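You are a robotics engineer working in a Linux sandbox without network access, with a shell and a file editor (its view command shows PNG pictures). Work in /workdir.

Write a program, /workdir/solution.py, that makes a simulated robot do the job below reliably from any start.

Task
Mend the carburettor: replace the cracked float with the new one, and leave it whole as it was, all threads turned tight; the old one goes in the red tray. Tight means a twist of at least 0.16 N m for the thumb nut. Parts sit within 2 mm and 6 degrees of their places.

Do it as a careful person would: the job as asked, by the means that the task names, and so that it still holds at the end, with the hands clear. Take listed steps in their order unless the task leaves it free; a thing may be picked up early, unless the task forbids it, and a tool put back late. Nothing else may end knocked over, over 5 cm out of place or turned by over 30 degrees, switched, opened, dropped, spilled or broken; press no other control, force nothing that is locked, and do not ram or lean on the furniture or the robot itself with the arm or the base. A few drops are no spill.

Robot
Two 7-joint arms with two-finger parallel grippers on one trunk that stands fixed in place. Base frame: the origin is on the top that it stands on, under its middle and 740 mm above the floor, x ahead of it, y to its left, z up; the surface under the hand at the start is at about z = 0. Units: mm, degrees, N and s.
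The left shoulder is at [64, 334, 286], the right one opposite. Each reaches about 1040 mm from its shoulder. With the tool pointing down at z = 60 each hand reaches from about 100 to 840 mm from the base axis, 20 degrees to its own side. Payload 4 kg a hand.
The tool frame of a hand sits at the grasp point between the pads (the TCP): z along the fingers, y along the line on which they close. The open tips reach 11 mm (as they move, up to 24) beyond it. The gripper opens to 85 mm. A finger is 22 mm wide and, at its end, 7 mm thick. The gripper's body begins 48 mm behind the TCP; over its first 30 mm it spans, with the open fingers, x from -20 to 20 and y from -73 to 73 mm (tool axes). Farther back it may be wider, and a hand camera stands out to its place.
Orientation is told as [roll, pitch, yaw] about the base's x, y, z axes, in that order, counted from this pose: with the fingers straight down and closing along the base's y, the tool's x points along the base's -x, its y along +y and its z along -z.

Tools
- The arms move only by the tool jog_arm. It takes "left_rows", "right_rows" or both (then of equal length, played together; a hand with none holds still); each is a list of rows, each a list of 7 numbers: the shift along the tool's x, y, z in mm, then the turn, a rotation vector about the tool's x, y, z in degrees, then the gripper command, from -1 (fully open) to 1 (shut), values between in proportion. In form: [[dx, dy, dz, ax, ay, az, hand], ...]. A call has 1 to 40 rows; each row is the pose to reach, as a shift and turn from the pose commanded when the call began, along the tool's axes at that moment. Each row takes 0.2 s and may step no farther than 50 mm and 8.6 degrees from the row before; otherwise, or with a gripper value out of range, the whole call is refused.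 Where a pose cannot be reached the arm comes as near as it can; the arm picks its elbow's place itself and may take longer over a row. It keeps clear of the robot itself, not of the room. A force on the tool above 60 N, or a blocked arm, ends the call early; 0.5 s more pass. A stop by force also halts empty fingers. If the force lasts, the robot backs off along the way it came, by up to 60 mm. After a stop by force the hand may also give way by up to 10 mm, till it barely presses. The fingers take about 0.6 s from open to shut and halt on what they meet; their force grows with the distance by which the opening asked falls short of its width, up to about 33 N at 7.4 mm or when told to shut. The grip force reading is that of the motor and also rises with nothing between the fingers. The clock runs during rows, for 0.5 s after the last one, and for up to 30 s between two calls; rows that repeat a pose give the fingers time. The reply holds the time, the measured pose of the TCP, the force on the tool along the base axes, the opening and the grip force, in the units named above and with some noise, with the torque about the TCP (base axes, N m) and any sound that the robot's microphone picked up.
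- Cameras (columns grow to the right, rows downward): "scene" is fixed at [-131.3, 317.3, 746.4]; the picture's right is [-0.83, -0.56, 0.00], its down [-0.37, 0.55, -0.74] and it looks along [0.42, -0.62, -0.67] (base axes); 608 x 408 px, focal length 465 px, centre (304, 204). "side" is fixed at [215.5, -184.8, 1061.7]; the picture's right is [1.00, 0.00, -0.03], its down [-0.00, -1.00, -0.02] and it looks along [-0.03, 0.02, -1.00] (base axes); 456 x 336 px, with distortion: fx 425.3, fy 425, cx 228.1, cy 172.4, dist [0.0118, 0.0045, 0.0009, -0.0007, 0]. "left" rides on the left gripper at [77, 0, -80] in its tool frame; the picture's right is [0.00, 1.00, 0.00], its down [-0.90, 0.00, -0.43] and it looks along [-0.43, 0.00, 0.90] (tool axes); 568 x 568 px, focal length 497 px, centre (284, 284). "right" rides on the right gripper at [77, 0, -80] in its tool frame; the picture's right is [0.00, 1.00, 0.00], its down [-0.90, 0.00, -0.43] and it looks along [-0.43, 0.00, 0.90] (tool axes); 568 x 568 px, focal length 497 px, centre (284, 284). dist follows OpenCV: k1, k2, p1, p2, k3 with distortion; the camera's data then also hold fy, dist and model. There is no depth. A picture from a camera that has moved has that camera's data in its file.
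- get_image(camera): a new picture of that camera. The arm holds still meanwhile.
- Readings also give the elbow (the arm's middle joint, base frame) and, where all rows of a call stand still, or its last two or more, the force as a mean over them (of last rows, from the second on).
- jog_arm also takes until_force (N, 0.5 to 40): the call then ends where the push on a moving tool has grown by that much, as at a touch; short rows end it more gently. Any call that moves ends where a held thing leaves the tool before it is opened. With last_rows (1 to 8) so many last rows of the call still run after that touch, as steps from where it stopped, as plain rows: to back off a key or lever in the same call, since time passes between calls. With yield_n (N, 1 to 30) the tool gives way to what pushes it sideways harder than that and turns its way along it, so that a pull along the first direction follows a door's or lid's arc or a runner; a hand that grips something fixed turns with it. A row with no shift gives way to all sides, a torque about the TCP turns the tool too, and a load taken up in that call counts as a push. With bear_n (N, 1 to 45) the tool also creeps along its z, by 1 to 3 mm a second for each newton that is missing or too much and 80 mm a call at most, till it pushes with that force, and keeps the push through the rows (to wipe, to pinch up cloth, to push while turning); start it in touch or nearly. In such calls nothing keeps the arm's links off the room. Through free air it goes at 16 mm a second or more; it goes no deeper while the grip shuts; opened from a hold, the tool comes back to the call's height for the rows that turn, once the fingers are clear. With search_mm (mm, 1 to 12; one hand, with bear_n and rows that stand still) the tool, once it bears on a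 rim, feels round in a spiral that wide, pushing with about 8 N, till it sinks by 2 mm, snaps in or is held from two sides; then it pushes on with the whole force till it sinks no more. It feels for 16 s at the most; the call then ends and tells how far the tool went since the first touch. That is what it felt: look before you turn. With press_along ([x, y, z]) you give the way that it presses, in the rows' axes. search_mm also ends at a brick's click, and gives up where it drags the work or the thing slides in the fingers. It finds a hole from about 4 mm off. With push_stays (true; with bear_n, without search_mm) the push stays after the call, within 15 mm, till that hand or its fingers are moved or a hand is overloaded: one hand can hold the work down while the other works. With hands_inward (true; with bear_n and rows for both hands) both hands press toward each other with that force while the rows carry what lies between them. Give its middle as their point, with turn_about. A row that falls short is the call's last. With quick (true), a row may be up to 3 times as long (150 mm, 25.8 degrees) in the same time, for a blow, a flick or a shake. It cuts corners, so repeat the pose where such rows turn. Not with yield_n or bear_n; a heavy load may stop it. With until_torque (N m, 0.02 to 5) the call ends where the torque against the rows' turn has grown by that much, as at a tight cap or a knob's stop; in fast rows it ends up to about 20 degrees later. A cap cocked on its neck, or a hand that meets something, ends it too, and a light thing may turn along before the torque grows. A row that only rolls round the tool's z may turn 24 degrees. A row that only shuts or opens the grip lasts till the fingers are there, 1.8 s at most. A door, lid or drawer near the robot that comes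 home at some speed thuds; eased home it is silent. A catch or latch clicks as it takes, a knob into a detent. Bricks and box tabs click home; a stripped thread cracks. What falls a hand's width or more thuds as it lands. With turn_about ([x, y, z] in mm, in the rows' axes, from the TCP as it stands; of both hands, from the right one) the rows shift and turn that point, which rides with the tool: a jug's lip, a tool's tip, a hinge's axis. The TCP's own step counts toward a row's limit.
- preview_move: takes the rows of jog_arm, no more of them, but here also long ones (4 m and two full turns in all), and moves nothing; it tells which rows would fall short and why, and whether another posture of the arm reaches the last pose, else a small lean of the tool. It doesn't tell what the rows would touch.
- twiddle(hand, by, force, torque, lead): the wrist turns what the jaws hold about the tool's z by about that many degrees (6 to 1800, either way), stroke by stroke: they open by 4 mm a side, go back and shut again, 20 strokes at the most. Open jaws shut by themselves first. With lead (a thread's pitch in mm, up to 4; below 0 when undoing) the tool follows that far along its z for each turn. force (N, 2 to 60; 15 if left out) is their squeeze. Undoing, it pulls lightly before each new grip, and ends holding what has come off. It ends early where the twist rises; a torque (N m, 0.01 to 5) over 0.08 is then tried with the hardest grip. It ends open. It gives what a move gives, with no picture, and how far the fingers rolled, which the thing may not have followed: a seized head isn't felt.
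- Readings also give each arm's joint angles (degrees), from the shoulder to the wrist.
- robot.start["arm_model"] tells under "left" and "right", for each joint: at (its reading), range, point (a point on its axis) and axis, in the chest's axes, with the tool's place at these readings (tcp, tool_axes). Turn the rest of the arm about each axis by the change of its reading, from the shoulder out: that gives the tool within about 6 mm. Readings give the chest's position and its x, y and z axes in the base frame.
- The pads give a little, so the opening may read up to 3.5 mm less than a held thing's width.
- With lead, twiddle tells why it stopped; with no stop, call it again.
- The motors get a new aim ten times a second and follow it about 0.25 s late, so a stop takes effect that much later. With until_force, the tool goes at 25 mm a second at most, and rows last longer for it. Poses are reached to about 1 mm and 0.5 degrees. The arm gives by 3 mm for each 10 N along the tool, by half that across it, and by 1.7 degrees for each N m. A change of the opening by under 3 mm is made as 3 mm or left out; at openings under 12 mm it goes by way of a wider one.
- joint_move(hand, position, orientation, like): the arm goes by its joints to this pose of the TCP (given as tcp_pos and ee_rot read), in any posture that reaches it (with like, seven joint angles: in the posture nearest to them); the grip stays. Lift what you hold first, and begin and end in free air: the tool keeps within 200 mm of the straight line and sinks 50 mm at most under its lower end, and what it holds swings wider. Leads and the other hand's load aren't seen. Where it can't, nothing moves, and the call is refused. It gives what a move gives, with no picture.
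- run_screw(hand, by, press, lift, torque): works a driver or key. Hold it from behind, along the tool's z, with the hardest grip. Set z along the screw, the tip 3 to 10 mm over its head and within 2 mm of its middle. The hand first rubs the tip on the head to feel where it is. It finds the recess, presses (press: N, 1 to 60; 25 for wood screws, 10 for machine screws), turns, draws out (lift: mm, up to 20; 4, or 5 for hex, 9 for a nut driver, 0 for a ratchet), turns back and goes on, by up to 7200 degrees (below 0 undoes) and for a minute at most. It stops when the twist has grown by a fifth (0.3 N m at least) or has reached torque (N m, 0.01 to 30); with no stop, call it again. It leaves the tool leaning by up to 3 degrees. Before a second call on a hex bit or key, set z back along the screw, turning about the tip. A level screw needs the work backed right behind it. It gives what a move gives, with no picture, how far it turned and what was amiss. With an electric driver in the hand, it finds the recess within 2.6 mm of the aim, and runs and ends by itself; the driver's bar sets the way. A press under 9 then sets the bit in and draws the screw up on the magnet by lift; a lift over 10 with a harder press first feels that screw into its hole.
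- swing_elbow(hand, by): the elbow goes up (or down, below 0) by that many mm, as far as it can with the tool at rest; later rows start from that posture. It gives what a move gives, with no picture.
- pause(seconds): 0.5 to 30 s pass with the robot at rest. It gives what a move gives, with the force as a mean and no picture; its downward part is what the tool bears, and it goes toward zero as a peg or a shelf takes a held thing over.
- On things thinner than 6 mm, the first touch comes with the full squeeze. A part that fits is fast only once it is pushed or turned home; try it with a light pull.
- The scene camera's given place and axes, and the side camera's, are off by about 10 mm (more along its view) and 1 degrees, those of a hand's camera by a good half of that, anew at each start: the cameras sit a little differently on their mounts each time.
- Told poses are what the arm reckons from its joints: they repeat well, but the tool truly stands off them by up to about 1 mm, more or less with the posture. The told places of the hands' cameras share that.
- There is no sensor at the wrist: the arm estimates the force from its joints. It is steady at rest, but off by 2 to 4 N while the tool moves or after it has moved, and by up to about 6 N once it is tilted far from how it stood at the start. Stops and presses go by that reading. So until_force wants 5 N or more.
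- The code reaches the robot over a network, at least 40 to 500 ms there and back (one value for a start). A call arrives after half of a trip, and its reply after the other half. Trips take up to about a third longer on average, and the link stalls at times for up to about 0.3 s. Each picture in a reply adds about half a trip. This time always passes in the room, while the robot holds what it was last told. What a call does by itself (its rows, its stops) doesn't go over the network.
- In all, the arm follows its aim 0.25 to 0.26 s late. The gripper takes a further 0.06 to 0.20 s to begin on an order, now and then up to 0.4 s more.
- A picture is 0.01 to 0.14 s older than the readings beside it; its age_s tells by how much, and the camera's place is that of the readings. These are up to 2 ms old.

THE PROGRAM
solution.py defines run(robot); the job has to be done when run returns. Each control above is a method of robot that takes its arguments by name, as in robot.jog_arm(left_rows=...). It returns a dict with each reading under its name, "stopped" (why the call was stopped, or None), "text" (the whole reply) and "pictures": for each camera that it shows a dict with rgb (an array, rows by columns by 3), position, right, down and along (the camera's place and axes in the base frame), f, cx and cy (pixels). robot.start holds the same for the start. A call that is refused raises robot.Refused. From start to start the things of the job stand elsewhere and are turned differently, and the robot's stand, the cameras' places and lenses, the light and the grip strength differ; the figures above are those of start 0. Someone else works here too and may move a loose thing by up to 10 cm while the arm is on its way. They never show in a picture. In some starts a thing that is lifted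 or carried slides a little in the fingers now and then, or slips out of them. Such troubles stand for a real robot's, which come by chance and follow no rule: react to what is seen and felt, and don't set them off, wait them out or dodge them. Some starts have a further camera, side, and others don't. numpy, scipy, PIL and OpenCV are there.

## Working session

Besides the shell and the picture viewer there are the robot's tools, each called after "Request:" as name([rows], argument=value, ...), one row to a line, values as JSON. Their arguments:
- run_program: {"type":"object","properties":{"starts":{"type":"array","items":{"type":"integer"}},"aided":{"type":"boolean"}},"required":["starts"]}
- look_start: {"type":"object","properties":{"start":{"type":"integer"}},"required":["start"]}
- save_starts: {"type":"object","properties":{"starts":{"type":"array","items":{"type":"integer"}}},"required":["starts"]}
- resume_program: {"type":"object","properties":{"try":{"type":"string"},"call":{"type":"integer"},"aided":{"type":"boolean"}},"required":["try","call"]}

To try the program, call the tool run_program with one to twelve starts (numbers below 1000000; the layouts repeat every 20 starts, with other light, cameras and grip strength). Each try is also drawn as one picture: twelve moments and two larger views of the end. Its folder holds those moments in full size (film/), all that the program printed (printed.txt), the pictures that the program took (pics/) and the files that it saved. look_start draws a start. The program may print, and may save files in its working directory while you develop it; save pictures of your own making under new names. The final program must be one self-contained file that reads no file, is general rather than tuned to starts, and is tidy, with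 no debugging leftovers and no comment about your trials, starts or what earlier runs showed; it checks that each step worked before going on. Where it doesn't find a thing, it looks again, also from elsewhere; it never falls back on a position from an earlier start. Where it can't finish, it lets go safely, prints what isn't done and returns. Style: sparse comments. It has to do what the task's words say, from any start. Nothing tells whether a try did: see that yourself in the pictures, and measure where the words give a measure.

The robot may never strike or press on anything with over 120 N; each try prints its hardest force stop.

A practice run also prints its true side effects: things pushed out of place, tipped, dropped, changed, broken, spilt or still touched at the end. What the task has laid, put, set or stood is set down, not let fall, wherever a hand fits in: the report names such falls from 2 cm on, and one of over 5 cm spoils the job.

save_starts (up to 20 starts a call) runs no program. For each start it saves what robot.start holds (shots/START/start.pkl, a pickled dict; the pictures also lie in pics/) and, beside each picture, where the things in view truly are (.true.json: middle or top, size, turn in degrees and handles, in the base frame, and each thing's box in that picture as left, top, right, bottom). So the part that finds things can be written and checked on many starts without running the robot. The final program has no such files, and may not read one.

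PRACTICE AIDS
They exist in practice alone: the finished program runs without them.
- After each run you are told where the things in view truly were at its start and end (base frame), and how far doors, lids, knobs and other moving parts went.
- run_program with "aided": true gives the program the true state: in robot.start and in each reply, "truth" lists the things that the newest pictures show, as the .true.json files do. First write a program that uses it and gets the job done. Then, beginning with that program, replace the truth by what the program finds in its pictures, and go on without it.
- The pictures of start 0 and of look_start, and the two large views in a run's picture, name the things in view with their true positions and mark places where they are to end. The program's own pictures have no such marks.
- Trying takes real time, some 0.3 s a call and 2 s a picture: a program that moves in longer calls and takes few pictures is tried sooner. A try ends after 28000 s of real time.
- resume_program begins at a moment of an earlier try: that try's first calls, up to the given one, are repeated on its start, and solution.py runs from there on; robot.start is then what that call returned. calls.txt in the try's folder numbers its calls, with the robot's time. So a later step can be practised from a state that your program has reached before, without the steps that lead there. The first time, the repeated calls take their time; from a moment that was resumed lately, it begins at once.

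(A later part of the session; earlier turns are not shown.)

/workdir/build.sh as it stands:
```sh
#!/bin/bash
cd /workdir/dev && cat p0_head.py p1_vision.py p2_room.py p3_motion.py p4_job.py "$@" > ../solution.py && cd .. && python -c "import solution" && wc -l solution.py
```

```bash
cd /workdir && cat dev/p4_job.py
```

```text
# ---------------------------------------------------------------- the job

HOVER, STROKE, TIGHT = 45.0, 210.0, 0.19
PADS, TIPS = 18 * UP, 24 * UP
NUDGES = [np.zeros(3)] * 2 + [toward(a) * r for r, count in ((1.1, 4), (2.2, 7)) for a in np.arange(count) * 360 / count]
HALF_TURN = np.arange(0, 180, 20.0)


def find_leaflet(views, carb):
    """The leaflet stands near the carburettor and faces it."""
    places, found = carb + lattice(440, 22), []
    for yaw in np.arange(0, 360, 9):
        facing = ((carb - places) @ toward(yaw) > 70) & (abs((carb - places) @ toward(yaw + 90)) < 330)
        found += match(views, LEAFLET_PATTERN, places[facing], (yaw,))
    return sharpen(views, LEAFLET_PATTERN, max(found, key=lambda m: m.score), 30, 9)


def studs(place, yaw):
    return [at(place, NUT.seat) + sign * STUD * toward(yaw) for sign in (1, -1)]


def adjust(sightings, mount, carb):
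    """The camera mount and the carburettor's place that explain sightings of the nuts best, and how many fit."""
    def misfit(x):
        nuts, errors = studs(x[6:8], x[8]), []
        for view, k, pixel in sightings:
            view.remount(x[:6])
            errors.append((view.project(nuts[k]) - pixel) * np.linalg.norm(nuts[k] - view.eye) / view.f)
        return np.concatenate([np.ravel(errors) / 0.2, x[:6] / [5, 5, 12, 0.6, 0.6, 0.6]])

    best = least_squares(misfit, [*mount, *carb.place[:2], carb.yaw], loss="soft_l1")
    agreeing = np.sum(np.linalg.norm(best.fun[:-6].reshape(-1, 2), axis=1) < 5)
    return best.x[:6], Match(at(best.x[6:], 0), best.x[8], agreeing)


class Hold(NamedTuple):
    """A part's top and axes in the tool frame, and the hand's pitch at the grip."""
    offset: np.ndarray
    turn: np.ndarray
    pitch: float

    @property
    def level(self):
        """The pitch at which the part would be upright."""
        return float(np.degrees(np.arctan2(self.turn[0, 2], -self.turn[2, 2])))


class Part:
    def __init__(self, name, kind):
        self.name, self.kind = name, kind
        self.top, self.axes = None, np.eye(3)  # as last seen; no top while it is held or lost
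        self.seat, self.seat_yaw = None, None  # its top when fitted with the hand's heading there, and its own
        self.hold = None

    def stand(self, top, yaw=0.0):
        self.top, self.axes = top, spin(UP * yaw)

    @property
    def upright(self):
        return self.axes[2, 2] > 0.99

    @property
    def foot(self):
        return at(self.kind.middle(self.top, self.axes), self.top[2] - self.kind.below(self.axes))

    @property
    def line(self):
        """The heading that a grip must have, give or take half a turn; None if any will do."""
        if abs(self.axes[2, 2]) < 0.99:
            return bearing(self.axes[:, 2])
        return bearing(self.axes[:, 0]) if self.kind is COVER else None

    @property
    def on_seat(self):
        return self.seat is not None and self.upright and apart(self.top, self.seat.p) < 4 and self.top[2] > self.kind.seat - 4

    @property
    def posts(self):
        if self.top is None:
            return []
        kind, height = self.kind, self.top[2] + np.max(self.kind.shell @ self.axes[2]) + 4
        if kind is COVER and self.upright:
            return [(*(self.top + self.axes[:, 0] * x)[:2], r, height) for x, r in ((0, kind.radius), (STUD, 8), (-STUD, 8))]
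        return [(*self.foot[:2], kind.extent, height)]

    def held_at(self, pose):
        return Hold((self.top - pose.p) @ pose.axes * [1, 0, 1], pose.axes.T @ self.axes, pose.pitch)

    def righting(self, hold):
        """The pitch at which to set it down: turned toward upright if that gets it over, else as it was taken."""
        turn = np.clip(hold.level - hold.pitch, -100, 100)
        pitch = float(np.clip(hold.pitch + turn, *self.kind.pitches))
        return pitch if abs(pitch - hold.pitch) >= min(abs(turn) - 15, 80) else hold.pitch


class Job:
    def __init__(self, robot):
        self.robot = robot
        self.arms = [Arm(robot, side) for side in ("left", "right")]
        self.arm, self.held, self.carb, self.refused = None, None, None, []
        self.mount, self.table, self.scene_shift = np.zeros(6), None, np.zeros(3)
        self.nuts = [Part("first nut", NUT), Part("second nut", NUT)]
        self.cover, self.ring = Part("cover", COVER), Part("baffle ring", RING)
        self.old, self.new = Part("cracked float", OLD_FLOAT), Part("new float", NEW_FLOAT)
        self.room = Room([arm.shoulder for arm in self.arms], [*self.nuts, self.cover, self.ring, self.old, self.new])

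    def steps(self):
        yield "find the carburettor", self.survey
        for part in (*self.nuts, self.cover, self.ring):
            yield f"take off the {part.name}", partial(self.bring, part, self.lay_aside)
        yield "put the cracked float in the tray", partial(self.bring, self.old, self.lay_in_tray)
        for part in (self.new, self.ring, self.cover, *self.nuts):
            yield f"fit the {part.name}", partial(self.bring, part, self.fit)
        for nut in self.nuts:
            yield f"tighten the {nut.name}", partial(self.tighten, nut)

    # ------------------------------------------------------------ getting about

    def route(self, goal):
        """The lowest way across to the goal that keeps the hand and its load clear; None if there is none."""
        arm, hand = self.arm, hand_balls(max(self.arm.width, self.arm.opening))
        if self.held:
            load = self.held.hold.offset + self.held.kind.shell[::3] @ self.held.hold.turn.T
            hand = np.vstack([hand, balls(load, 4)])

        def clearance(pose):
            return self.room.clearances(arm.body(pose, hand)).min()

        lowest = max(arm.pose.p[2], goal.p[2])
        for level in (lowest, *np.arange(lowest + 10, 400, 10)):
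            ends = arm.pose.level(level), goal.level(level)
            needed = min(12, *(clearance(pose.level(max(level, 290))) - 3 for pose in ends))
            for across in arm.ways(*ends):
                if all(clearance(pose) >= needed for pose in across) and all(
                        clearance(pose) >= needed for pose in in_steps(across, 16)):
                    return [pose if arm.reaches(pose) else arm.leaning(pose.p, arm.twist(pose)) for pose in across]
        return None

    def travel(self, goal):
        """Go to the goal; False, with a note to avoid it, if the arm does not get there."""
        arm = self.arm
        for _ in range(2):
            across = self.route(goal)
            if across and arm.move(across[0], *across, across[-1], goal):
                if np.linalg.norm(arm.p - goal.p) > 3:
                    arm.settle()
                return True
            if across and arm.state["stopped"]:
                raise Trouble("the arm met something on its way")
            if "other arm" in arm.state["text"]:
                self.park(50)
            arm.straighten(np.clip(self.carb - arm.p, -110, 110))
        self.refused.append(goal)
        return False

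    def roomiest(self, spot, target, hand, worth=None, part=None, line=None, needed=3):
        """The best pose that puts a point of the tool frame on the target; None where the hand has no room."""
        arm, out, (low, high) = self.arm, self.arm.outward(target), (part.kind if part else NUT).pitches
        twists = range(-150, 151, 15) if line is None else wrap(line - out + np.array([0, 180]))
        best, best_rate = None, -np.inf
        for twist, pitch in itertools.product(twists, sorted({low, high, *range(-40, high, 5)}, key=abs)):
            pose = aimed(spot, target, out + twist, pitch)
            rate = -0.02 * abs(twist) - 0.3 * abs(pitch) - 0.3 * max(-pitch, 0) - 18 * bool(pitch) + (worth(pose) if worth else 0)
            if rate + 25 > best_rate and abs(twist) < 165 and arm.reaches(pose) and arm.reaches(pose.shifted(UP * HOVER)):
                gaps = self.room.leeways(arm.body(pose, hand), part)
                rate += min(gaps.min(), 25) + 10 * np.minimum(gaps - 4, 0).sum() - 1000 * sum(map(pose.resembles, self.refused))
                if gaps.min() > needed and rate > best_rate:
                    best, best_rate = pose, rate
        return best

    # ------------------------------------------------------------ looking

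    def look(self):
        self.arm.rest()
        return View(self.robot.get_image(camera=self.arm.side)["pictures"][self.arm.side], self.mount, self.table)

    def look_at(self, point, distance, worth=None):
        """A view of the point from this distance or, for want of room, a greater one; None if there is none."""
        arm = self.arm
        for more in (0, 0, 60, 120):
            pose = self.roomiest(arm.camera + arm.gaze * (distance + more), point, hand_balls(arm.width), worth)
            if pose and self.travel(pose):
                return self.look()
        return None

    def overlook(self, place):
        """A wide view from over everything on the table, which also extends the map; None if there is none."""
        view = self.look_at(self.room.station(place, self.arm.shoulder), 430, lambda q: 0 if q.p[2] > LEAFLET[2] + 30 else -np.inf)
        if view:
            view.blank(self.arm.body(self.arm.pose, finger_balls(self.arm.width)))
            self.room.map([view])
        return view

    def scene(self, picture=None):
        view = View(picture or self.robot.get_image(camera="scene")["pictures"]["scene"])
        view.eye = view.eye + self.scene_shift
        for arm in self.arms:
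            view.blank(arm.links())
        return view

    def park(self, swing):
        """Hold the idle hand up near its shoulder, swung outward by this angle."""
        idle, = (arm for arm in self.arms if arm is not self.arm)
        rest = at(idle.shoulder + toward(np.sign(idle.shoulder[1]) * swing) * 270, 430)
        idle.move(idle.pose.level(max(idle.p[2], 350)), Pose(rest, idle.outward(rest) + np.clip(idle.twist(idle.pose), -140, 140)))
        self.room.idle_arm = np.vstack([idle.links(), idle.body(idle.pose, hand_balls(85))])

    def engage(self, cost):
        """Pick the working arm and park the other; False if that changes nothing."""
        arm = min(self.arms, key=cost)
        if arm is self.arm:
            return False
        self.arm = arm
        self.park(5)
        arm.straighten()
        return True

    def circle(self, place, z):
        """Views from over a place with the wrist turned three ways."""
        twists = np.array([1, 0, -1]) * np.copysign(100, self.arm.twist(self.arm.pose))
        views = [self.look() for twist in twists if self.travel(self.arm.leaning(at(place, z), twist))]
        if not views:
            raise Trouble("the hand does not get over the carburettor")
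        return views

    def survey(self):
        pictures = self.robot.start["pictures"]
        first, plain = self.scene(pictures["scene"]), View(pictures["scene"])
        for guess in match([plain], CARB_PATTERN, TABLE[TABLE[:, 0] > 0], HALF_TURN, 3):
            guess = sharpen([plain], CARB_PATTERN, guess, 9, 15)
            if guess.score < 1.5 or min(apart(arm.shoulder, guess.place) for arm in self.arms) > 700:
                continue
            self.carb = guess.place
            self.engage(lambda arm: apart(arm.shoulder, guess.place))
            views = self.circle(guess.place, 310)
            carb = sharpen(views, CARB_PATTERN, match(views, CARB_PATTERN, guess.place + lattice(110, 7), HALF_TURN)[0], 8, 12)
            if carb.score > 1.6:
                break
        else:
            raise Trouble("the carburettor is not to be seen")
        self.scene_shift = carb.place - guess.place
        first.eye = first.eye + self.scene_shift
        self.room.leaflet = foot, facing, _ = find_leaflet([*views, first, self.scene()], carb.place)
        if self.engage(lambda arm: apart(arm.shoulder, carb.place) - 0.3 * (arm.shoulder - foot) @ toward(facing)):
            views = self.circle(carb.place, 310)
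        self.table = np.median([view.table for view in views], 0)
        carb = self.calibrate(carb, views)
        self.room.map([*views, first, self.scene()])
        ends = (self.overlook(foot + toward(facing + side) * LEAFLET[0] / 2) for side in (90, -90))
        views += [view for view in ends if view]
        self.room.leaflet = sharpen(views, LEAFLET_EDGES, sharpen(views, LEAFLET_EDGES, self.room.leaflet, 70, 12), 15, 3)
        self.chart(carb, [*views[:3], first, self.scene()])

    def calibrate(self, guess, high_views):
        """Work out both the camera's mount and the carburettor's place from views of its nuts."""
        for z in (205, 235, 195):
            views, carb, mount = high_views + self.circle(guess.place, z), guess, np.zeros(6)
            for reach in (14, 2):
                sightings = []
                for view in views:
                    view.remount(mount)
                    expected = carb if reach < 10 else sharpen([view], CARB_PATTERN, guess, 18, 6)
                    for k, nut in enumerate(studs(expected.place, expected.yaw)):
                        fit = view.locate(NUT, nut, np.eye(3), lattice(reach, 0.6), FREE)
                        if fit.support > 0.5:
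                            sightings.append((view, k, view.project(fit.top)))
                mount, carb = adjust(sightings, mount, carb)
            if carb.score >= 8:
                self.mount = mount
                return carb
        raise Trouble("the carburettor's nuts are not to be made out")

    def chart(self, carb, views):
        """Note the seats of the parts, the free table, the tray and the new float."""
        arm, room, self.carb = self.arm, self.room, carb.place
        heading = arm.outward(self.carb) + wrap(carb.yaw - arm.outward(self.carb), 180)
        for nut, top in zip(self.nuts, studs(self.carb, carb.yaw)):
            nut.top, nut.seat = top, Pose(top, arm.outward(top) + STROKE / 2)
            room.fixtures.append((*top[:2], 5, 131))
        for part in (self.cover, self.ring, self.old):
            part.stand(at(self.carb, part.kind.seat), heading)
            part.seat = Pose(part.top, heading)
        room.fixtures += [(*self.carb[:2], radius, height) for radius, height in ((72, 8), (55, 86), (8, 114))]
        places = room.open_places(TABLE)
        tray = sharpen(views, TRAY_PATTERN, match(views, TRAY_PATTERN, places, HALF_TURN)[0], 8, 14)
        flat = part_patterns(NEW_FLOAT)[0][0]
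        spare = sharpen(views, flat, match(views, flat, places)[0], 6, 0)
        room.tray = tray if tray.score > 0.3 else None
        self.new.top = at(spare.place, NEW_FLOAT.height) if spare.score > 0.5 else None

    def measure(self, part, reach):
        """Fit an upright part near the place where it was last seen; False if it is not there."""
        fit = self.look().locate(part.kind, part.top, part.axes, lattice(reach, 0.5), FLAT)
        if fit.support > 0.42:
            part.top, part.axes = fit.top, fit.axes
        return fit.support > 0.42
< truncated lines 299-385 >
... else flat

    # ------------------------------------------------------------ taking

    def bring(self, part, put):
        self.refused = []
        for _ in range(14):
            try:
                if self.take(part) and put(part):
                    return
            except Slipped:
                self.held, part.top = None, None
                self.arm.open_to(part.kind.opening)
                self.find(part)
        raise Trouble(f"the {part.name} could not be brought to its place")

    def grip_pose(self, part):
        """How to take a part, so that it can be turned back if it has fallen over; None if there is no room."""
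        def worth(pose):
            return 2 * abs(part.righting(part.held_at(pose)) - pose.pitch)

        if part.on_seat:
            return Pose(part.top + UP * part.kind.grip, part.seat.heading)
        hand = np.vstack([hand_balls(part.kind.opening), finger_balls(2 * part.kind.radius)])
        return self.roomiest(PADS, self.pads_place(part), hand, worth, part, part.line, -10)

    def pads_place(self, part):
        return part.foot + UP * (part.kind.height + part.kind.grip) - PADS

    def realigned(self, grip, part):
        turn = 0.0 if part.line is None else wrap(part.line - grip.heading, 180)
        return aimed(PADS, self.pads_place(part), grip.heading + turn, grip.pitch)

    def headroom(self, pose, part):
        """The lift over a pose at a part from which on the hand has to feel its way down."""
        hand, lifts = hand_balls(self.arm.opening), UP * np.arange(HOVER, 150, 15)[:, None]
        clear = (lift for lift in lifts if self.room.clearances(self.arm.body(pose.shifted(lift), hand), part).min() > 0)
        return lifts[0] if part.on_seat else next(clear, lifts[0])

    def dislodge(self, part, from_above):
        """Get a part out of a tight corner with the shut fingertips: press on it and draw, or push it from beside."""
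        arm, room, kind, foot = self.arm, self.room, part.kind, part.foot

        def room_along(stroke):
            return room.leeways(balls(np.linspace(foot, foot + stroke, 9), 0), part)

        ways, here, behind = hoop([1], 0, 24), room_along(0).min(), kind.extent + 14
        free = [way for way in ways if not from_above and room_along(-way * behind).min() > min(10, here - 3)
                and room_along(way * 35).min() > min(kind.radius, here) - 3]
        way = max(free or ways, key=lambda way: room_along(way * 35).sum())
        if free:
            start, depth, stroke = foot - way * behind, -7, way * (40 + kind.extent - kind.radius)
        else:
            depth = 2 * (kind.middle(part.top, part.axes) - foot)[2]
            start, stroke = foot + UP * depth, way * 35
        arm.open_to(0.0)
        pose = self.roomiest(TIPS, start, hand_balls(0), part=part, needed=min(-5, room.gap(start[None], part)[0] - 20))
        if pose:
            hover = self.headroom(pose, part) + UP * kind.radius
            if self.travel(pose.shifted(hover)):
                arm.feel(pose.p[2] - depth, 6)
                if arm.p[2] < pose.p[2] + 12:
                    arm.move(arm.pose.shifted(stroke), step=4, until_force=15)
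                arm.move(arm.pose.level(pose.p[2] + hover[2]))
                part.top = None
            self.refused.append(pose)
        arm.open_to(kind.opening)
        self.find(part)

    def descend(self, grip, part):
        """Bring the open fingers down round a part, looking again on the way; False if they do not get there."""
        arm, hover = self.arm, self.headroom(grip, part)
        if not self.travel(grip.shifted(hover)) or part.upright and not self.measure(part, 5 if part.on_seat else 14):
            return False
        grip = self.realigned(grip, part)
        arm.move(grip.shifted(hover))
        if not arm.feel(grip.p[2], 10):
            arm.move(grip.shifted(hover))
            return False
        if part.upright and abs(grip.pitch) < 1 and self.measure(part, 4):
            arm.move(self.realigned(grip, part))
        arm.settle()
        return True

    def reach(self, part):
        arm, misses, from_above = self.arm, 0, itertools.cycle((True, False))
        if arm.opening != part.kind.opening:
            if apart(arm.p, self.carb) < 70:
                arm.move(arm.pose.level(max(arm.pose.p[2], 170)))
            arm.open_to(part.kind.opening)
        if part.top is None or not part.upright:
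            self.find(part)
        for _ in range(10):
            grip, before = self.grip_pose(part), part.foot
            if grip is None or misses >= 2 and not part.on_seat:
                self.dislodge(part, next(from_above))
                misses = 0
            elif self.descend(grip, part):
                return
            else:
                self.find(part)
                if apart(before, part.foot) < 8:
                    self.refused.append(grip)
                    misses += 1
        raise Trouble(f"the fingers do not get round the {part.name}")

    def take(self, part):
        arm, kind = self.arm, part.kind
        self.reach(part)
        if part.seat_yaw is None and part.on_seat:
            part.seat, part.seat_yaw = Pose(part.top, arm.pose.heading), bearing(part.axes[:, 0])
            if part is self.old:
                self.new.seat, self.new.seat_yaw = self.ring.seat.level(kind.seat), 0.0
        if kind is NUT and part.on_seat:
            self.unscrew(part)
        else:
            part.hold = part.held_at(arm.pose._replace(p=arm.p))
            if not arm.shut(kind):
                return False
        if part.on_seat and not arm.feel(kind.seat + kind.grip + kind.lead + 6, 18):
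            arm.feel(part.top[2] + kind.grip, 8)
            arm.open_to(kind.opening)
            return False
        self.held, part.top = part, None
        return True

    def unscrew(self, nut):
        """Undo the nut stroke by stroke, till a light pull lifts it."""
        arm = self.arm
        nut.hold = Hold(UP * NUT.grip, FLIP, 0.0)
        for _ in range(26):
            arm.roll(STROKE, arm.pose.p[2] - nut.top[2] - NUT.grip)
            if not arm.shut(NUT):
                break
            arm.roll(-STROKE, -STROKE / 360)
            if nut.top[2] > NUT.seat + 4 and arm.feel(arm.pose.p[2] + 7, 7):
                return
            arm.open_to(NUT.opening)
            if not self.gauge(nut):
                nut.top = nut.top + UP * STROKE / 360
        raise Trouble(f"the {nut.name} does not come off")

    # ------------------------------------------------------------ putting down

    def resting(self, part, pose, floor):
        """The pose lowered till the held part, or else the fingertips, would touch the floor."""
        drop = part.kind.below(pose.axes @ part.hold.turn) - pose.axes[2] @ part.hold.offset
        return pose.level(floor + max(drop, TIPS[2]))

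    def set_down(self, part, pose, floor):
        """Lower the held part till it stands, and let go; False if it meets something higher up."""
        arm, kind, rest = self.arm, part.kind, self.resting(part, pose, floor)
        arm.feel(rest.p[2] - 6, 6)
        down = arm.p[2] < rest.p[2] + 13
        if down:
            arm.open_to(kind.opening)
            self.held, part.top, part.axes = None, arm.p + arm.axes @ part.hold.offset, arm.axes @ part.hold.turn
            if abs(pose.pitch - part.hold.level) < 30:
                part.stand(at(part.top, floor + kind.height), bearing(part.axes[:, 0]))
        arm.move(rest.shifted(UP * HOVER))
        return down

    def free_spots(self, part, pitches):
        """Places and headings, nearest to the carburettor first, at which the hand has room for all these pitches."""
        arm, room, kind, hand = self.arm, self.room, part.kind, hand_balls(part.kind.opening)
        places = room.bare[room.gap(room.bare) > kind.extent + 35]
        places = places[np.argsort(np.linalg.norm(places - self.carb, axis=1))]
        for place, twist in itertools.product(places, (0, 45, -45, 90, -90, 135, -135) if any(pitches) else (0,)):
            heading, target = arm.outward(place) + twist, at(place, kind.height + kind.grip) - PADS
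            poses = (aimed(PADS, target, heading, pitch) for pitch in (0.0, *pitches))
            if arm.reaches(Pose(at(place, 190), heading)) and all(
                    arm.reaches(q) and arm.reaches(q.shifted(UP * HOVER)) and room.leeways(arm.body(q, hand)).min() > 18 for q in poses):
                yield aimed(PADS, target, heading, pitches[0])

    def lay_aside(self, part):
        """Set the held part on a free stretch of table, turning it back if it had fallen over."""
        hold, pitch, refused = part.hold, part.righting(part.hold), []
        plans = [[pitch], [hold.pitch]]
        if abs(pitch - hold.level) >= 30:
            plans.insert(0, [pitch, np.copysign(40, pitch - hold.level)])
        for spot in itertools.chain(*(self.free_spots(part, pitches) for pitches in plans)):
            if all(apart(spot.p, other.p) > 70 for other in refused):
                pose = self.resting(part, spot, 0.0)
                if self.travel(pose.shifted(UP * HOVER)) and self.set_down(part, pose, 0.0):
                    if part.upright and (abs(spot.pitch - hold.pitch) > 5 or not self.measure(part, 14)):
                        self.find(part)
                    return True
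                refused.append(spot)
        raise Trouble(f"there is no free place for the {part.name}")

    def lay_in_tray(self, part):
        kind = part.kind
        if not self.room.tray:
            self.find_tray()
        for _ in range(5):
            place = self.room.tray.place
            pose = self.roomiest(PADS, at(place, TRAY_FLOOR + kind.height + kind.grip) - PADS, hand_balls(kind.opening))
            if pose is None:
                raise Trouble("there is no room at the tray")
            if abs(part.hold.level) > 2:
                return not self.lay_aside(part)
            if not self.travel(pose.shifted(UP * (HOVER + 10))):
                continue
            if not self.see_tray(self.look(), place):
                self.find_tray()
            elif apart(place, self.room.tray.place) < 7 and self.set_down(part, pose, TRAY_FLOOR):
                return self.in_tray(part)
        raise Trouble("the float could not be lowered into the tray")

    def in_tray(self, part):
        self.travel(self.arm.pose.level(130))
        if not self.see_tray(self.look(), self.room.tray.place):
            self.find_tray()
        if not (part.upright and self.measure(part, 16)):
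            self.find(part)
        inside = abs((part.top - self.room.tray.place) @ spin(UP * self.room.tray.yaw))[:2]
        return part.upright and bool(np.all(inside < np.array(TRAY[:2]) / 2 - 12))

    # ------------------------------------------------------------ fitting

    def fit(self, part):
        """Lower the held part onto its post or stud; False if it has to be taken again."""
        arm, kind = self.arm, part.kind
        above = kind.seat + kind.grip + kind.lead + 20
        if abs(part.hold.level) < 2 and abs(part.hold.pitch) < 2 and self.travel(part.seat.level(above)):
            for nudge in NUDGES:
                seen = self.in_hand(part)
                if seen is None:
                    break
                turn = wrap(part.seat_yaw - bearing(seen.axes[:, 0]), 180) if kind is COVER else 0.0
                home = Pose(part.seat.p - spin(UP * turn) @ (seen.top - arm.p) + nudge, arm.pose.heading + turn)
                clear = home.p[2] + kind.lead + 3
                arm.move(home.level(max(arm.pose.p[2], clear)))
                if not arm.feel(clear, 8):
                    break
                arm.settle()
                arm.feel(home.p[2] - 2, 10)
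                if kind is NUT and arm.p[2] < home.p[2] + kind.lead - 1.3 and self.start_thread():
                    return self.run_down(part, arm.p[2] - home.p[2])
                if kind is not NUT and arm.p[2] < home.p[2] + 3:
                    return self.leave_seated(part)
                arm.feel(clear, 18)
                arm.move(Pose(at(home.p, clear), part.seat.heading))
            arm.feel(above, 18)
        return not self.lay_aside(part)

    def leave_seated(self, part):
        self.arm.open_to(part.kind.opening)
        self.held = None
        part.stand(part.seat.p, part.seat_yaw)
        self.arm.move(self.arm.pose.shifted(UP * 25))
        return self.measure(part, 4) and apart(part.top, part.seat.p) < 2

    def start_thread(self):
        """Turn the nut onto its stud, and try it with a light pull."""
        arm = self.arm
        arm.move(arm.pose.shifted(-0.7 * UP))
        arm.roll(STROKE, STROKE / 360)
        return not arm.feel(arm.pose.p[2] + 6, 7)

    def run_down(self, nut, height):
        """Screw the nut on from this height over its seat, till it has stopped sinking."""
        arm, seated = self.arm, 0
        self.held = None
        nut.stand(nut.seat.p + UP * height)
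        for _ in range(24):
            arm.open_to(NUT.opening)
            arm.roll(-STROKE)
            if not self.gauge(nut):
                nut.top = at(nut.top, max(nut.top[2] - STROKE / 360, NUT.seat))
            seated += nut.top[2] < NUT.seat + 0.6
            if seated == 3:
                return True
            arm.move(nut.seat.level(nut.top[2] + NUT.grip))
            if not arm.shut(NUT):
                break
            arm.roll(STROKE, min(STROKE / 360, nut.top[2] - NUT.seat))
        raise Trouble(f"the {nut.name} does not go down its stud")

    def tighten(self, nut):
        arm = self.arm
        for _ in range(4):
            self.reach(nut)
            arm.call("twiddle", hand=arm.side, by=120, force=20, lead=1.0, torque=TIGHT)
            tight = "rose to the torque" in arm.state["text"]
            arm.sync()
            arm.move(nut.seat.level(NUT.seat + NUT.grip))
            if tight and self.gauge(nut) and nut.top[2] < NUT.seat + 1.2:
                return
        raise Trouble(f"the {nut.name} does not come tight")

    def withdraw(self):
        """Set down what is still held, and lift the open hand clear."""
        arm = self.arm
        if self.held:
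            with suppress(Trouble, Slipped, self.robot.Refused):
                self.lay_aside(self.held)
        if arm.load:
            with suppress(Slipped):
                arm.feel(arm.load.height + arm.load.grip - 3, 6)
            arm.open_to(min(arm.width + 14, 85))
        arm.move(arm.pose.shifted(UP * HOVER), arm.leaning(at(arm.p, max(arm.p[2] + HOVER, 300)), arm.twist(arm.pose)))


def run(robot):
    job = Job(robot)
    steps = list(job.steps())
    try:
        while steps:
            steps[0][1]()
            steps.pop(0)
        print("The float is replaced and both nuts are tight.")
    except (Trouble, Slipped, robot.Refused) as trouble:
        print(f"Stopped: {trouble}. Not done: " + "; ".join(name for name, _ in steps))
    if job.arm:
        job.withdraw()
```

```bash
cd /workdir && sed -n 295,390p dev/p4_job.py; cat dev/spy.py dev/inject.py; cat /tmp/n.sh
```

```text
        fit = self.look().locate(part.kind, part.top, part.axes, lattice(reach, 0.5), FLAT)
        if fit.support > 0.42:
            part.top, part.axes = fit.top, fit.axes
        return fit.support > 0.42

    def gauge(self, nut):
        """Measure the height of a nut on its stud; False if it is not there."""
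        fit = self.look().locate(NUT, at(nut.seat.p, nut.top[2]), np.eye(3), lattice(4, 0.25, UP), RISE)
        if fit.support > 0.4:
            nut.top = fit.top
        return fit.support > 0.4

    def hunt(self, patterns, near, known=(), perches=()):
        """Places that have the thing's colours: near its last place, where the scene shows them, then all over."""
        left, place, tried = self.room.open_places(TABLE), at(near, 0), []
        left = left[np.linalg.norm(left - at(self.arm.shoulder, 0), axis=1) < 950]
        for _ in range(18):
            view, distance = self.overlook(place), np.linalg.norm(left - place, axis=1)
            unseen, found, fresh = distance > 70, [], []
            if view:
                unseen &= (distance > 260) | (view.colours(left) != COLOURS.index("table"))
                view.blank(known)
                for pattern, yaws in patterns:
                    found += match([view], pattern, self.room.open_places(place + lattice(270, 3.5)), yaws, 4)
                    found += [match([view], pattern, at(self.carb, z) + lattice(48, 2), yaws)[0] for z in perches]
            for spot, _, score in sorted(found, key=lambda m: -m.score):
                if score > 0.62 and sum(np.linalg.norm(spot - other) < 14 for other in tried + fresh) < 2:
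                    tried.append(spot)
                    fresh.append(spot)
                    yield spot
            left, scene = left[unseen], self.scene()
            if not len(left):
                return
            scene.blank(known, 8)
            hint = max((match([scene], pattern, left, yaws)[0] for pattern, yaws in patterns), key=lambda m: m.score)
            place = hint.place if hint.score > 0.8 else min(left, key=partial(apart, near))

    def identify(self, kind, place):
        """The part at this place, if it is plain in one view or alike in views from two sides; else None."""
        likely, headings = [], []
        for _ in range(3):
            view = self.look_at(place + UP * kind.height / 2, max(220, 9 * kind.extent),
                                lambda q: -40 * sum(abs(wrap(q.heading - other)) < 70 for other in headings))
            if view is None:
                break
            headings.append(self.arm.pose.heading)
            view.blank(self.room.twins(kind))
            fit = view.recognise(kind, place)
            alike = [other for other in likely if kind.alike(fit, other)]
            if fit.support > 0.8 or fit.support > 0.52 and alike:
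                return max([fit, *alike], key=lambda f: f.support)
            if fit.support > 0.52:
                likely.append(fit)
            elif fit.support < 0.35 and not likely:
                break
        return None

    def find(self, part):
        """Search for a part, however it lies, on the table, in the tray or on the carburettor."""
        last, part.top = [] if part.top is None else [part.foot], None
        perches = [GASKET] + [other.top[2] for other in (self.old, self.new, self.cover) if other.top is not None and other.on_seat]
        known = self.room.clutter() + self.room.twins(part.kind)
        for place in itertools.chain(last, self.hunt(part_patterns(part.kind), last[0] if last else self.arm.p, known, perches)):
            fit = self.identify(part.kind, place)
            if fit:
                part.top, part.axes = fit.top, fit.axes
                return
        raise Trouble(f"the {part.name} is not to be found")

    def see_tray(self, view, near):
        found = sharpen([view], TRAY_PATTERN, match([view], TRAY_PATTERN, near + lattice(40, 6), HALF_TURN)[0], 8, 14)
        if found.score > 0.8:
            self.room.tray = found
        return found.score > 0.8

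    def find_tray(self):
        for place in self.hunt([(TRAY_PATTERN, HALF_TURN)], self.room.tray.place if self.room.tray else self.carb):
            view = self.look_at(place, 330)
            if view and self.see_tray(view, place):
                return
        raise Trouble("the tray is not to be found")

    def in_hand(self, part):
        """The held part as the camera sees it; None if it has tipped or slid too far in the fingers."""
        view, arm, kind = self.look(), self.arm, part.kind
        top, axes = arm.p + arm.axes @ part.hold.offset, arm.axes @ part.hold.turn
        free = view.locate(kind, top, axes, lattice(10, 0.5, arm.axes[:, 0], arm.axes[:, 2]), [*FREE, [0, 0, 0, *arm.axes[:, 1]]])
        slide = free.top[2] - top[2]
        flat = view.locate(kind, top + UP * slide * (abs(slide) > 1.2), axes, lattice(5, 0.5), FLAT)
        tipped = np.linalg.norm(turn_of(free.axes @ flat.axes.T)) > 4 and free.support > flat.support
        return None if flat.support < 0.42 or tipped or abs(slide) > 6 else flat

    # ------------------------------------------------------------ taking

    def bring(self, part, put):
        self.refused = []


import pickle as _pickle, time as _time, traceback as _tb
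_lines = []; _print = print; _S = {}
np.set_printoptions(precision=1, suppress=True, linewidth=220)
def note(*a, loud=False):
    spy = _S['spy']; l = f"{len(spy.log):4d} {spy.last['t']:6.1f} " + '  ' * _S.get('depth', 0) + ' '.join(str(x) for x in a); _lines.append(l)
    if loud:
        _S['loud'] = _S.get('loud', 0) + 1
        if _S['loud'] <= 9: _print(' '.join(l.split())[:150])
def extra(o):
    known = ('left_', 'right_', 'chest', 't:', 'right joints allow', 'left joints allow', 'stops so far')
    return ' | '.join(l for l in o['text'].split('\n') if l and not l.startswith(known))
class Spy:
    def __init__(s, robot):
        s._r = robot; s.start = robot.start; s.Refused = robot.Refused; s.log = []; s.last = robot.start; s.tag = ''; s.truth = robot.start.get('truth'); s.hook = None
    def __getattr__(s, name):
        def f(**kw):
            if s.hook: kw = s.hook(name, kw) or kw
            o = getattr(s._r, name)(**kw)
            if name not in ('get_image', 'preview_move'): s.last = o
            if o.get('truth') is not None: s.truth = o['truth']
            s.log.append(dict(n=len(s.log) + 1, call=name, kw=kw, tag=s.tag, out={k: v for k, v in o.items() if k != 'pictures'}))
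            x = extra(o)
            if name != 'get_image' and x and 'as much as was asked' not in x: note('!', name, x[:400], loud=(name != 'twiddle' or 'rose to the torque' not in x) and ('thud' not in x or not _S.get('armed')))
            return o
        return f
_TN = {'first nut': 'thumb nut', 'second nut': 'thumb nut', 'cover': 'float chamber cover'}
def _true(part, near=None):
    c = [t for t in _S['spy'].truth or [] if t['name'] == _TN.get(part.name, part.name) and 'centre' in t]
    near = part.top if near is None else near
    if not c or near is None: return ''
    t = min(c, key=lambda t: apart(t['centre'], near)); return f"true {t['centre']} yaw {t['yaw']} tilt {t['tilt']}"
def _tilt(axes): return np.degrees(np.arccos(np.clip(axes[2, 2], -1, 1)))
def _fmt(x):
    if isinstance(x, Part): return x.name
    if isinstance(x, Kind): return 'kind'
    if isinstance(x, View): return 'view'
    if isinstance(x, Pose): return f'P{x.p} h{x.heading:.0f} l{np.linalg.norm(x.lean):.0f} p{x.pitch:.0f}'
    if isinstance(x, Fit): return f'F{x.top} t{_tilt(x.axes):.0f} s{x.support:.2f}'
    if isinstance(x, Match): return f'M{x.place} y{x.yaw:.0f} s{x.score:.2f}'
    if isinstance(x, float): return f'{x:.1f}'
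    if isinstance(x, list): return f'[{len(x)}]'
    if callable(x): return x.__name__
    return str(x)
_fits = []
_refine = View.refine
def _spy_refine(s, kind, top, axes, freedoms):
    f = _refine(s, kind, top, axes, freedoms); _fits.append(f)
    _S['refs'].append(dict(n=len(_S['spy'].log), kind=[k for k in ('NUT', 'COVER', 'RING', 'NEW_FLOAT', 'OLD_FLOAT') if globals()[k] is kind][0], tag=_S['spy'].tag, top=f.top, axes=f.axes, support=f.support, dof=len(freedoms)))
    return f
View.refine = _spy_refine
_recognise = View.recognise
def _spy_recognise(s, kind, foot):
    f = _recognise(s, kind, foot); note('. recognise', foot, _fmt(f)); return f
View.recognise = _spy_recognise
def _wrap(cls, name, enter=False):
    g = getattr(cls, name)
    def f(s, *a, **kw):
        spy = _S['spy']; args = ' '.join(_fmt(x) for x in a); old = spy.tag
        if cls is Job: spy.tag = old + '/' + name; _S['job'] = s
        if enter: note('>', name, args); _S['depth'] = _S.get('depth', 0) + 1
        k = len(_fits)
        try: r = g(s, *a, **kw)
        except Exception as e:
            if enter: _S['depth'] -= 1
            note('x', name, args, repr(e), loud=False); raise
        finally: spy.tag = old
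        if enter: _S['depth'] -= 1
        arm = s if cls is Arm else s.arm; more = ''
        if name in ('measure', 'gauge'): more = f"top {a[0].top} yaw {bearing(a[0].axes[:, 0]):.1f} s{max(x.support for x in _fits[k:]):.2f} {_true(a[0])}"
        if name == 'find': more = f"top {a[0].top} tilt {_tilt(a[0].axes):.0f} line {a[0].line} {_true(a[0])}"
        if name == 'in_hand':
            exp = arm.p + arm.axes @ a[0].hold[0]; fr, fl = _fits[-2:]
            more = f"free {(fr.top - exp) @ arm.axes} pitch {turn_of(fr.axes @ (arm.axes @ a[0].hold[1]).T) @ arm.axes[:, 1]:.1f} s{fr.support:.2f} flat {(fl.top - exp) @ arm.axes} s{fl.support:.2f} off {a[0].hold[0]} {_true(a[0], exp)}"
        if name == 'see_tray': more = f"{_fmt(s.room.tray)} true {[(t['centre'], t['yaw']) for t in spy.truth or [] if t['name'] == 'red tray' and 'centre' in t][:1]}"
        if name == 'chart':
            more = f"mount {s.mount} carb {s.carb} shift {s.scene_shift} leaflet {_fmt(s.room.leaflet)} bare {len(s.room.bare)} {arm.side} tray {_fmt(s.room.tray)} new {s.new.top}"
            _S['cal'] = dict(mount=s.mount, table=s.table, shift=s.scene_shift, side=arm.side, bare=s.room.bare, leaflet=tuple(s.room.leaflet or ()), carb=tuple(a[0]))
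        if cls is Arm or name == 'travel': more = f"at {arm.p} err {arm.p - arm.pose.p} tw {arm.twist(arm.pose):.0f} w {arm.width} F {arm.read('wrist_force')} g {arm.read('finger_force')} J {np.round(arm.read('joint angles')).astype(int)}"
        bad = r is False and name in ('measure', 'gauge', 'take', 'shut', 'see_tray', 'set_down', 'calibrate', 'start_thread', 'leave_seated', 'in_tray') or name == 'in_hand' and r is None
        note('<' if enter else '.', name, args, '->', _fmt(r), more, loud=bad and not _S.get('armed') or name in ('find', 'dislodge') and not _S.get('armed'))
        return r
    setattr(cls, name, f)
Job._chart = Job.chart
for _n in ('feel', 'settle', 'shut', 'straighten'): _wrap(Arm, _n)
for _n in ('travel', 'measure', 'gauge', 'in_hand', 'see_tray', 'start_thread', 'leave_seated', 'in_tray', 'set_down', 'chart'): _wrap(Job, _n)
for _n in ('calibrate', 'bring', 'take', 'find', 'dislodge', 'find_tray', 'lay_aside', 'lay_in_tray', 'fit', 'tighten', 'withdraw'): _wrap(Job, _n, True)
_run = run
def _hook(spy): return None
def run(robot):
    spy = _S['spy'] = Spy(robot); _S['refs'] = []; spy.hook = _hook(spy); t0 = _time.process_time()
    try: _run(spy)
    except Exception: _print(_tb.format_exc()[-1500:])
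    finally:
        _print('calls', len(spy.log), 't', spy.last['t'], 'cpu', round(_time.process_time() - t0))
        _pickle.dump(dict(start={k: v for k, v in spy.start.items() if k != 'pictures'}, log=spy.log, refs=_S['refs'], cal=_S.get('cal')), open('log.pkl', 'wb')); open('notes.txt', 'w').write('\n'.join(_lines) + '\n')
_Q, _MAX = {'first nut': .2, 'second nut': .2, 'cover': .35, 'baffle ring': .25, 'cracked float': .3, 'new float': .3}, 4
def _hook(spy):
    rng = np.random.default_rng(int(abs(spy.start['pictures']['scene']['position'][0]) * 100)); done = []
    def hook(name, kw):
        job = _S.get('job')
        if not (name == 'jog_arm' and job and job.held and job.arm.load and spy.tag.endswith('/travel') and len(done) < _MAX): return None
        key = job.arm.side + '_rows'; rows = kw[key]
        if len(rows) < 5 or rng.random() > _Q[job.held.name] * (0.4 if job.held.name in done else 1): return None
        k = int(rng.integers(2, len(rows) - 1)); rows = [list(r) for r in rows[:k + 2]]
        for r in rows[k:]: r[6] = max(-1.0, 1 - (job.arm.width + 9) / 42.5)
        done.append(job.held.name); o = spy._r.jog_arm(**{key: (rows + [rows[-1]] * 2)[-40:]}); note('INJECT drop', job.held.name, o[job.arm.side + '_tcp_pos'], loud=True)
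        return {key: [[0, 0, 0, 0, 0, 0, 1.0]]}
    return hook
#!/bin/bash
# n.sh run from to [width]
awk -v a=$2 -v b=$3 '$1>=a && $1<=b' /workdir/runs/$1/notes.txt | grep -v "\. settle\|stops so far: [0-9]*$" | sed -E 's/^ *([0-9]+) +[0-9.]+ +/\1 /; s/ err \[[^]]*\]//; s/ g [0-9.]+ J/ J/; s/right hand out of reach, approached as far as the arm can: //; s/ +/ /g; s/\[ /[/g' | cut -c1-${4:-170}
```

```bash
cd /workdir && ./build.sh spy.py
```

```text
1528 solution.py
```

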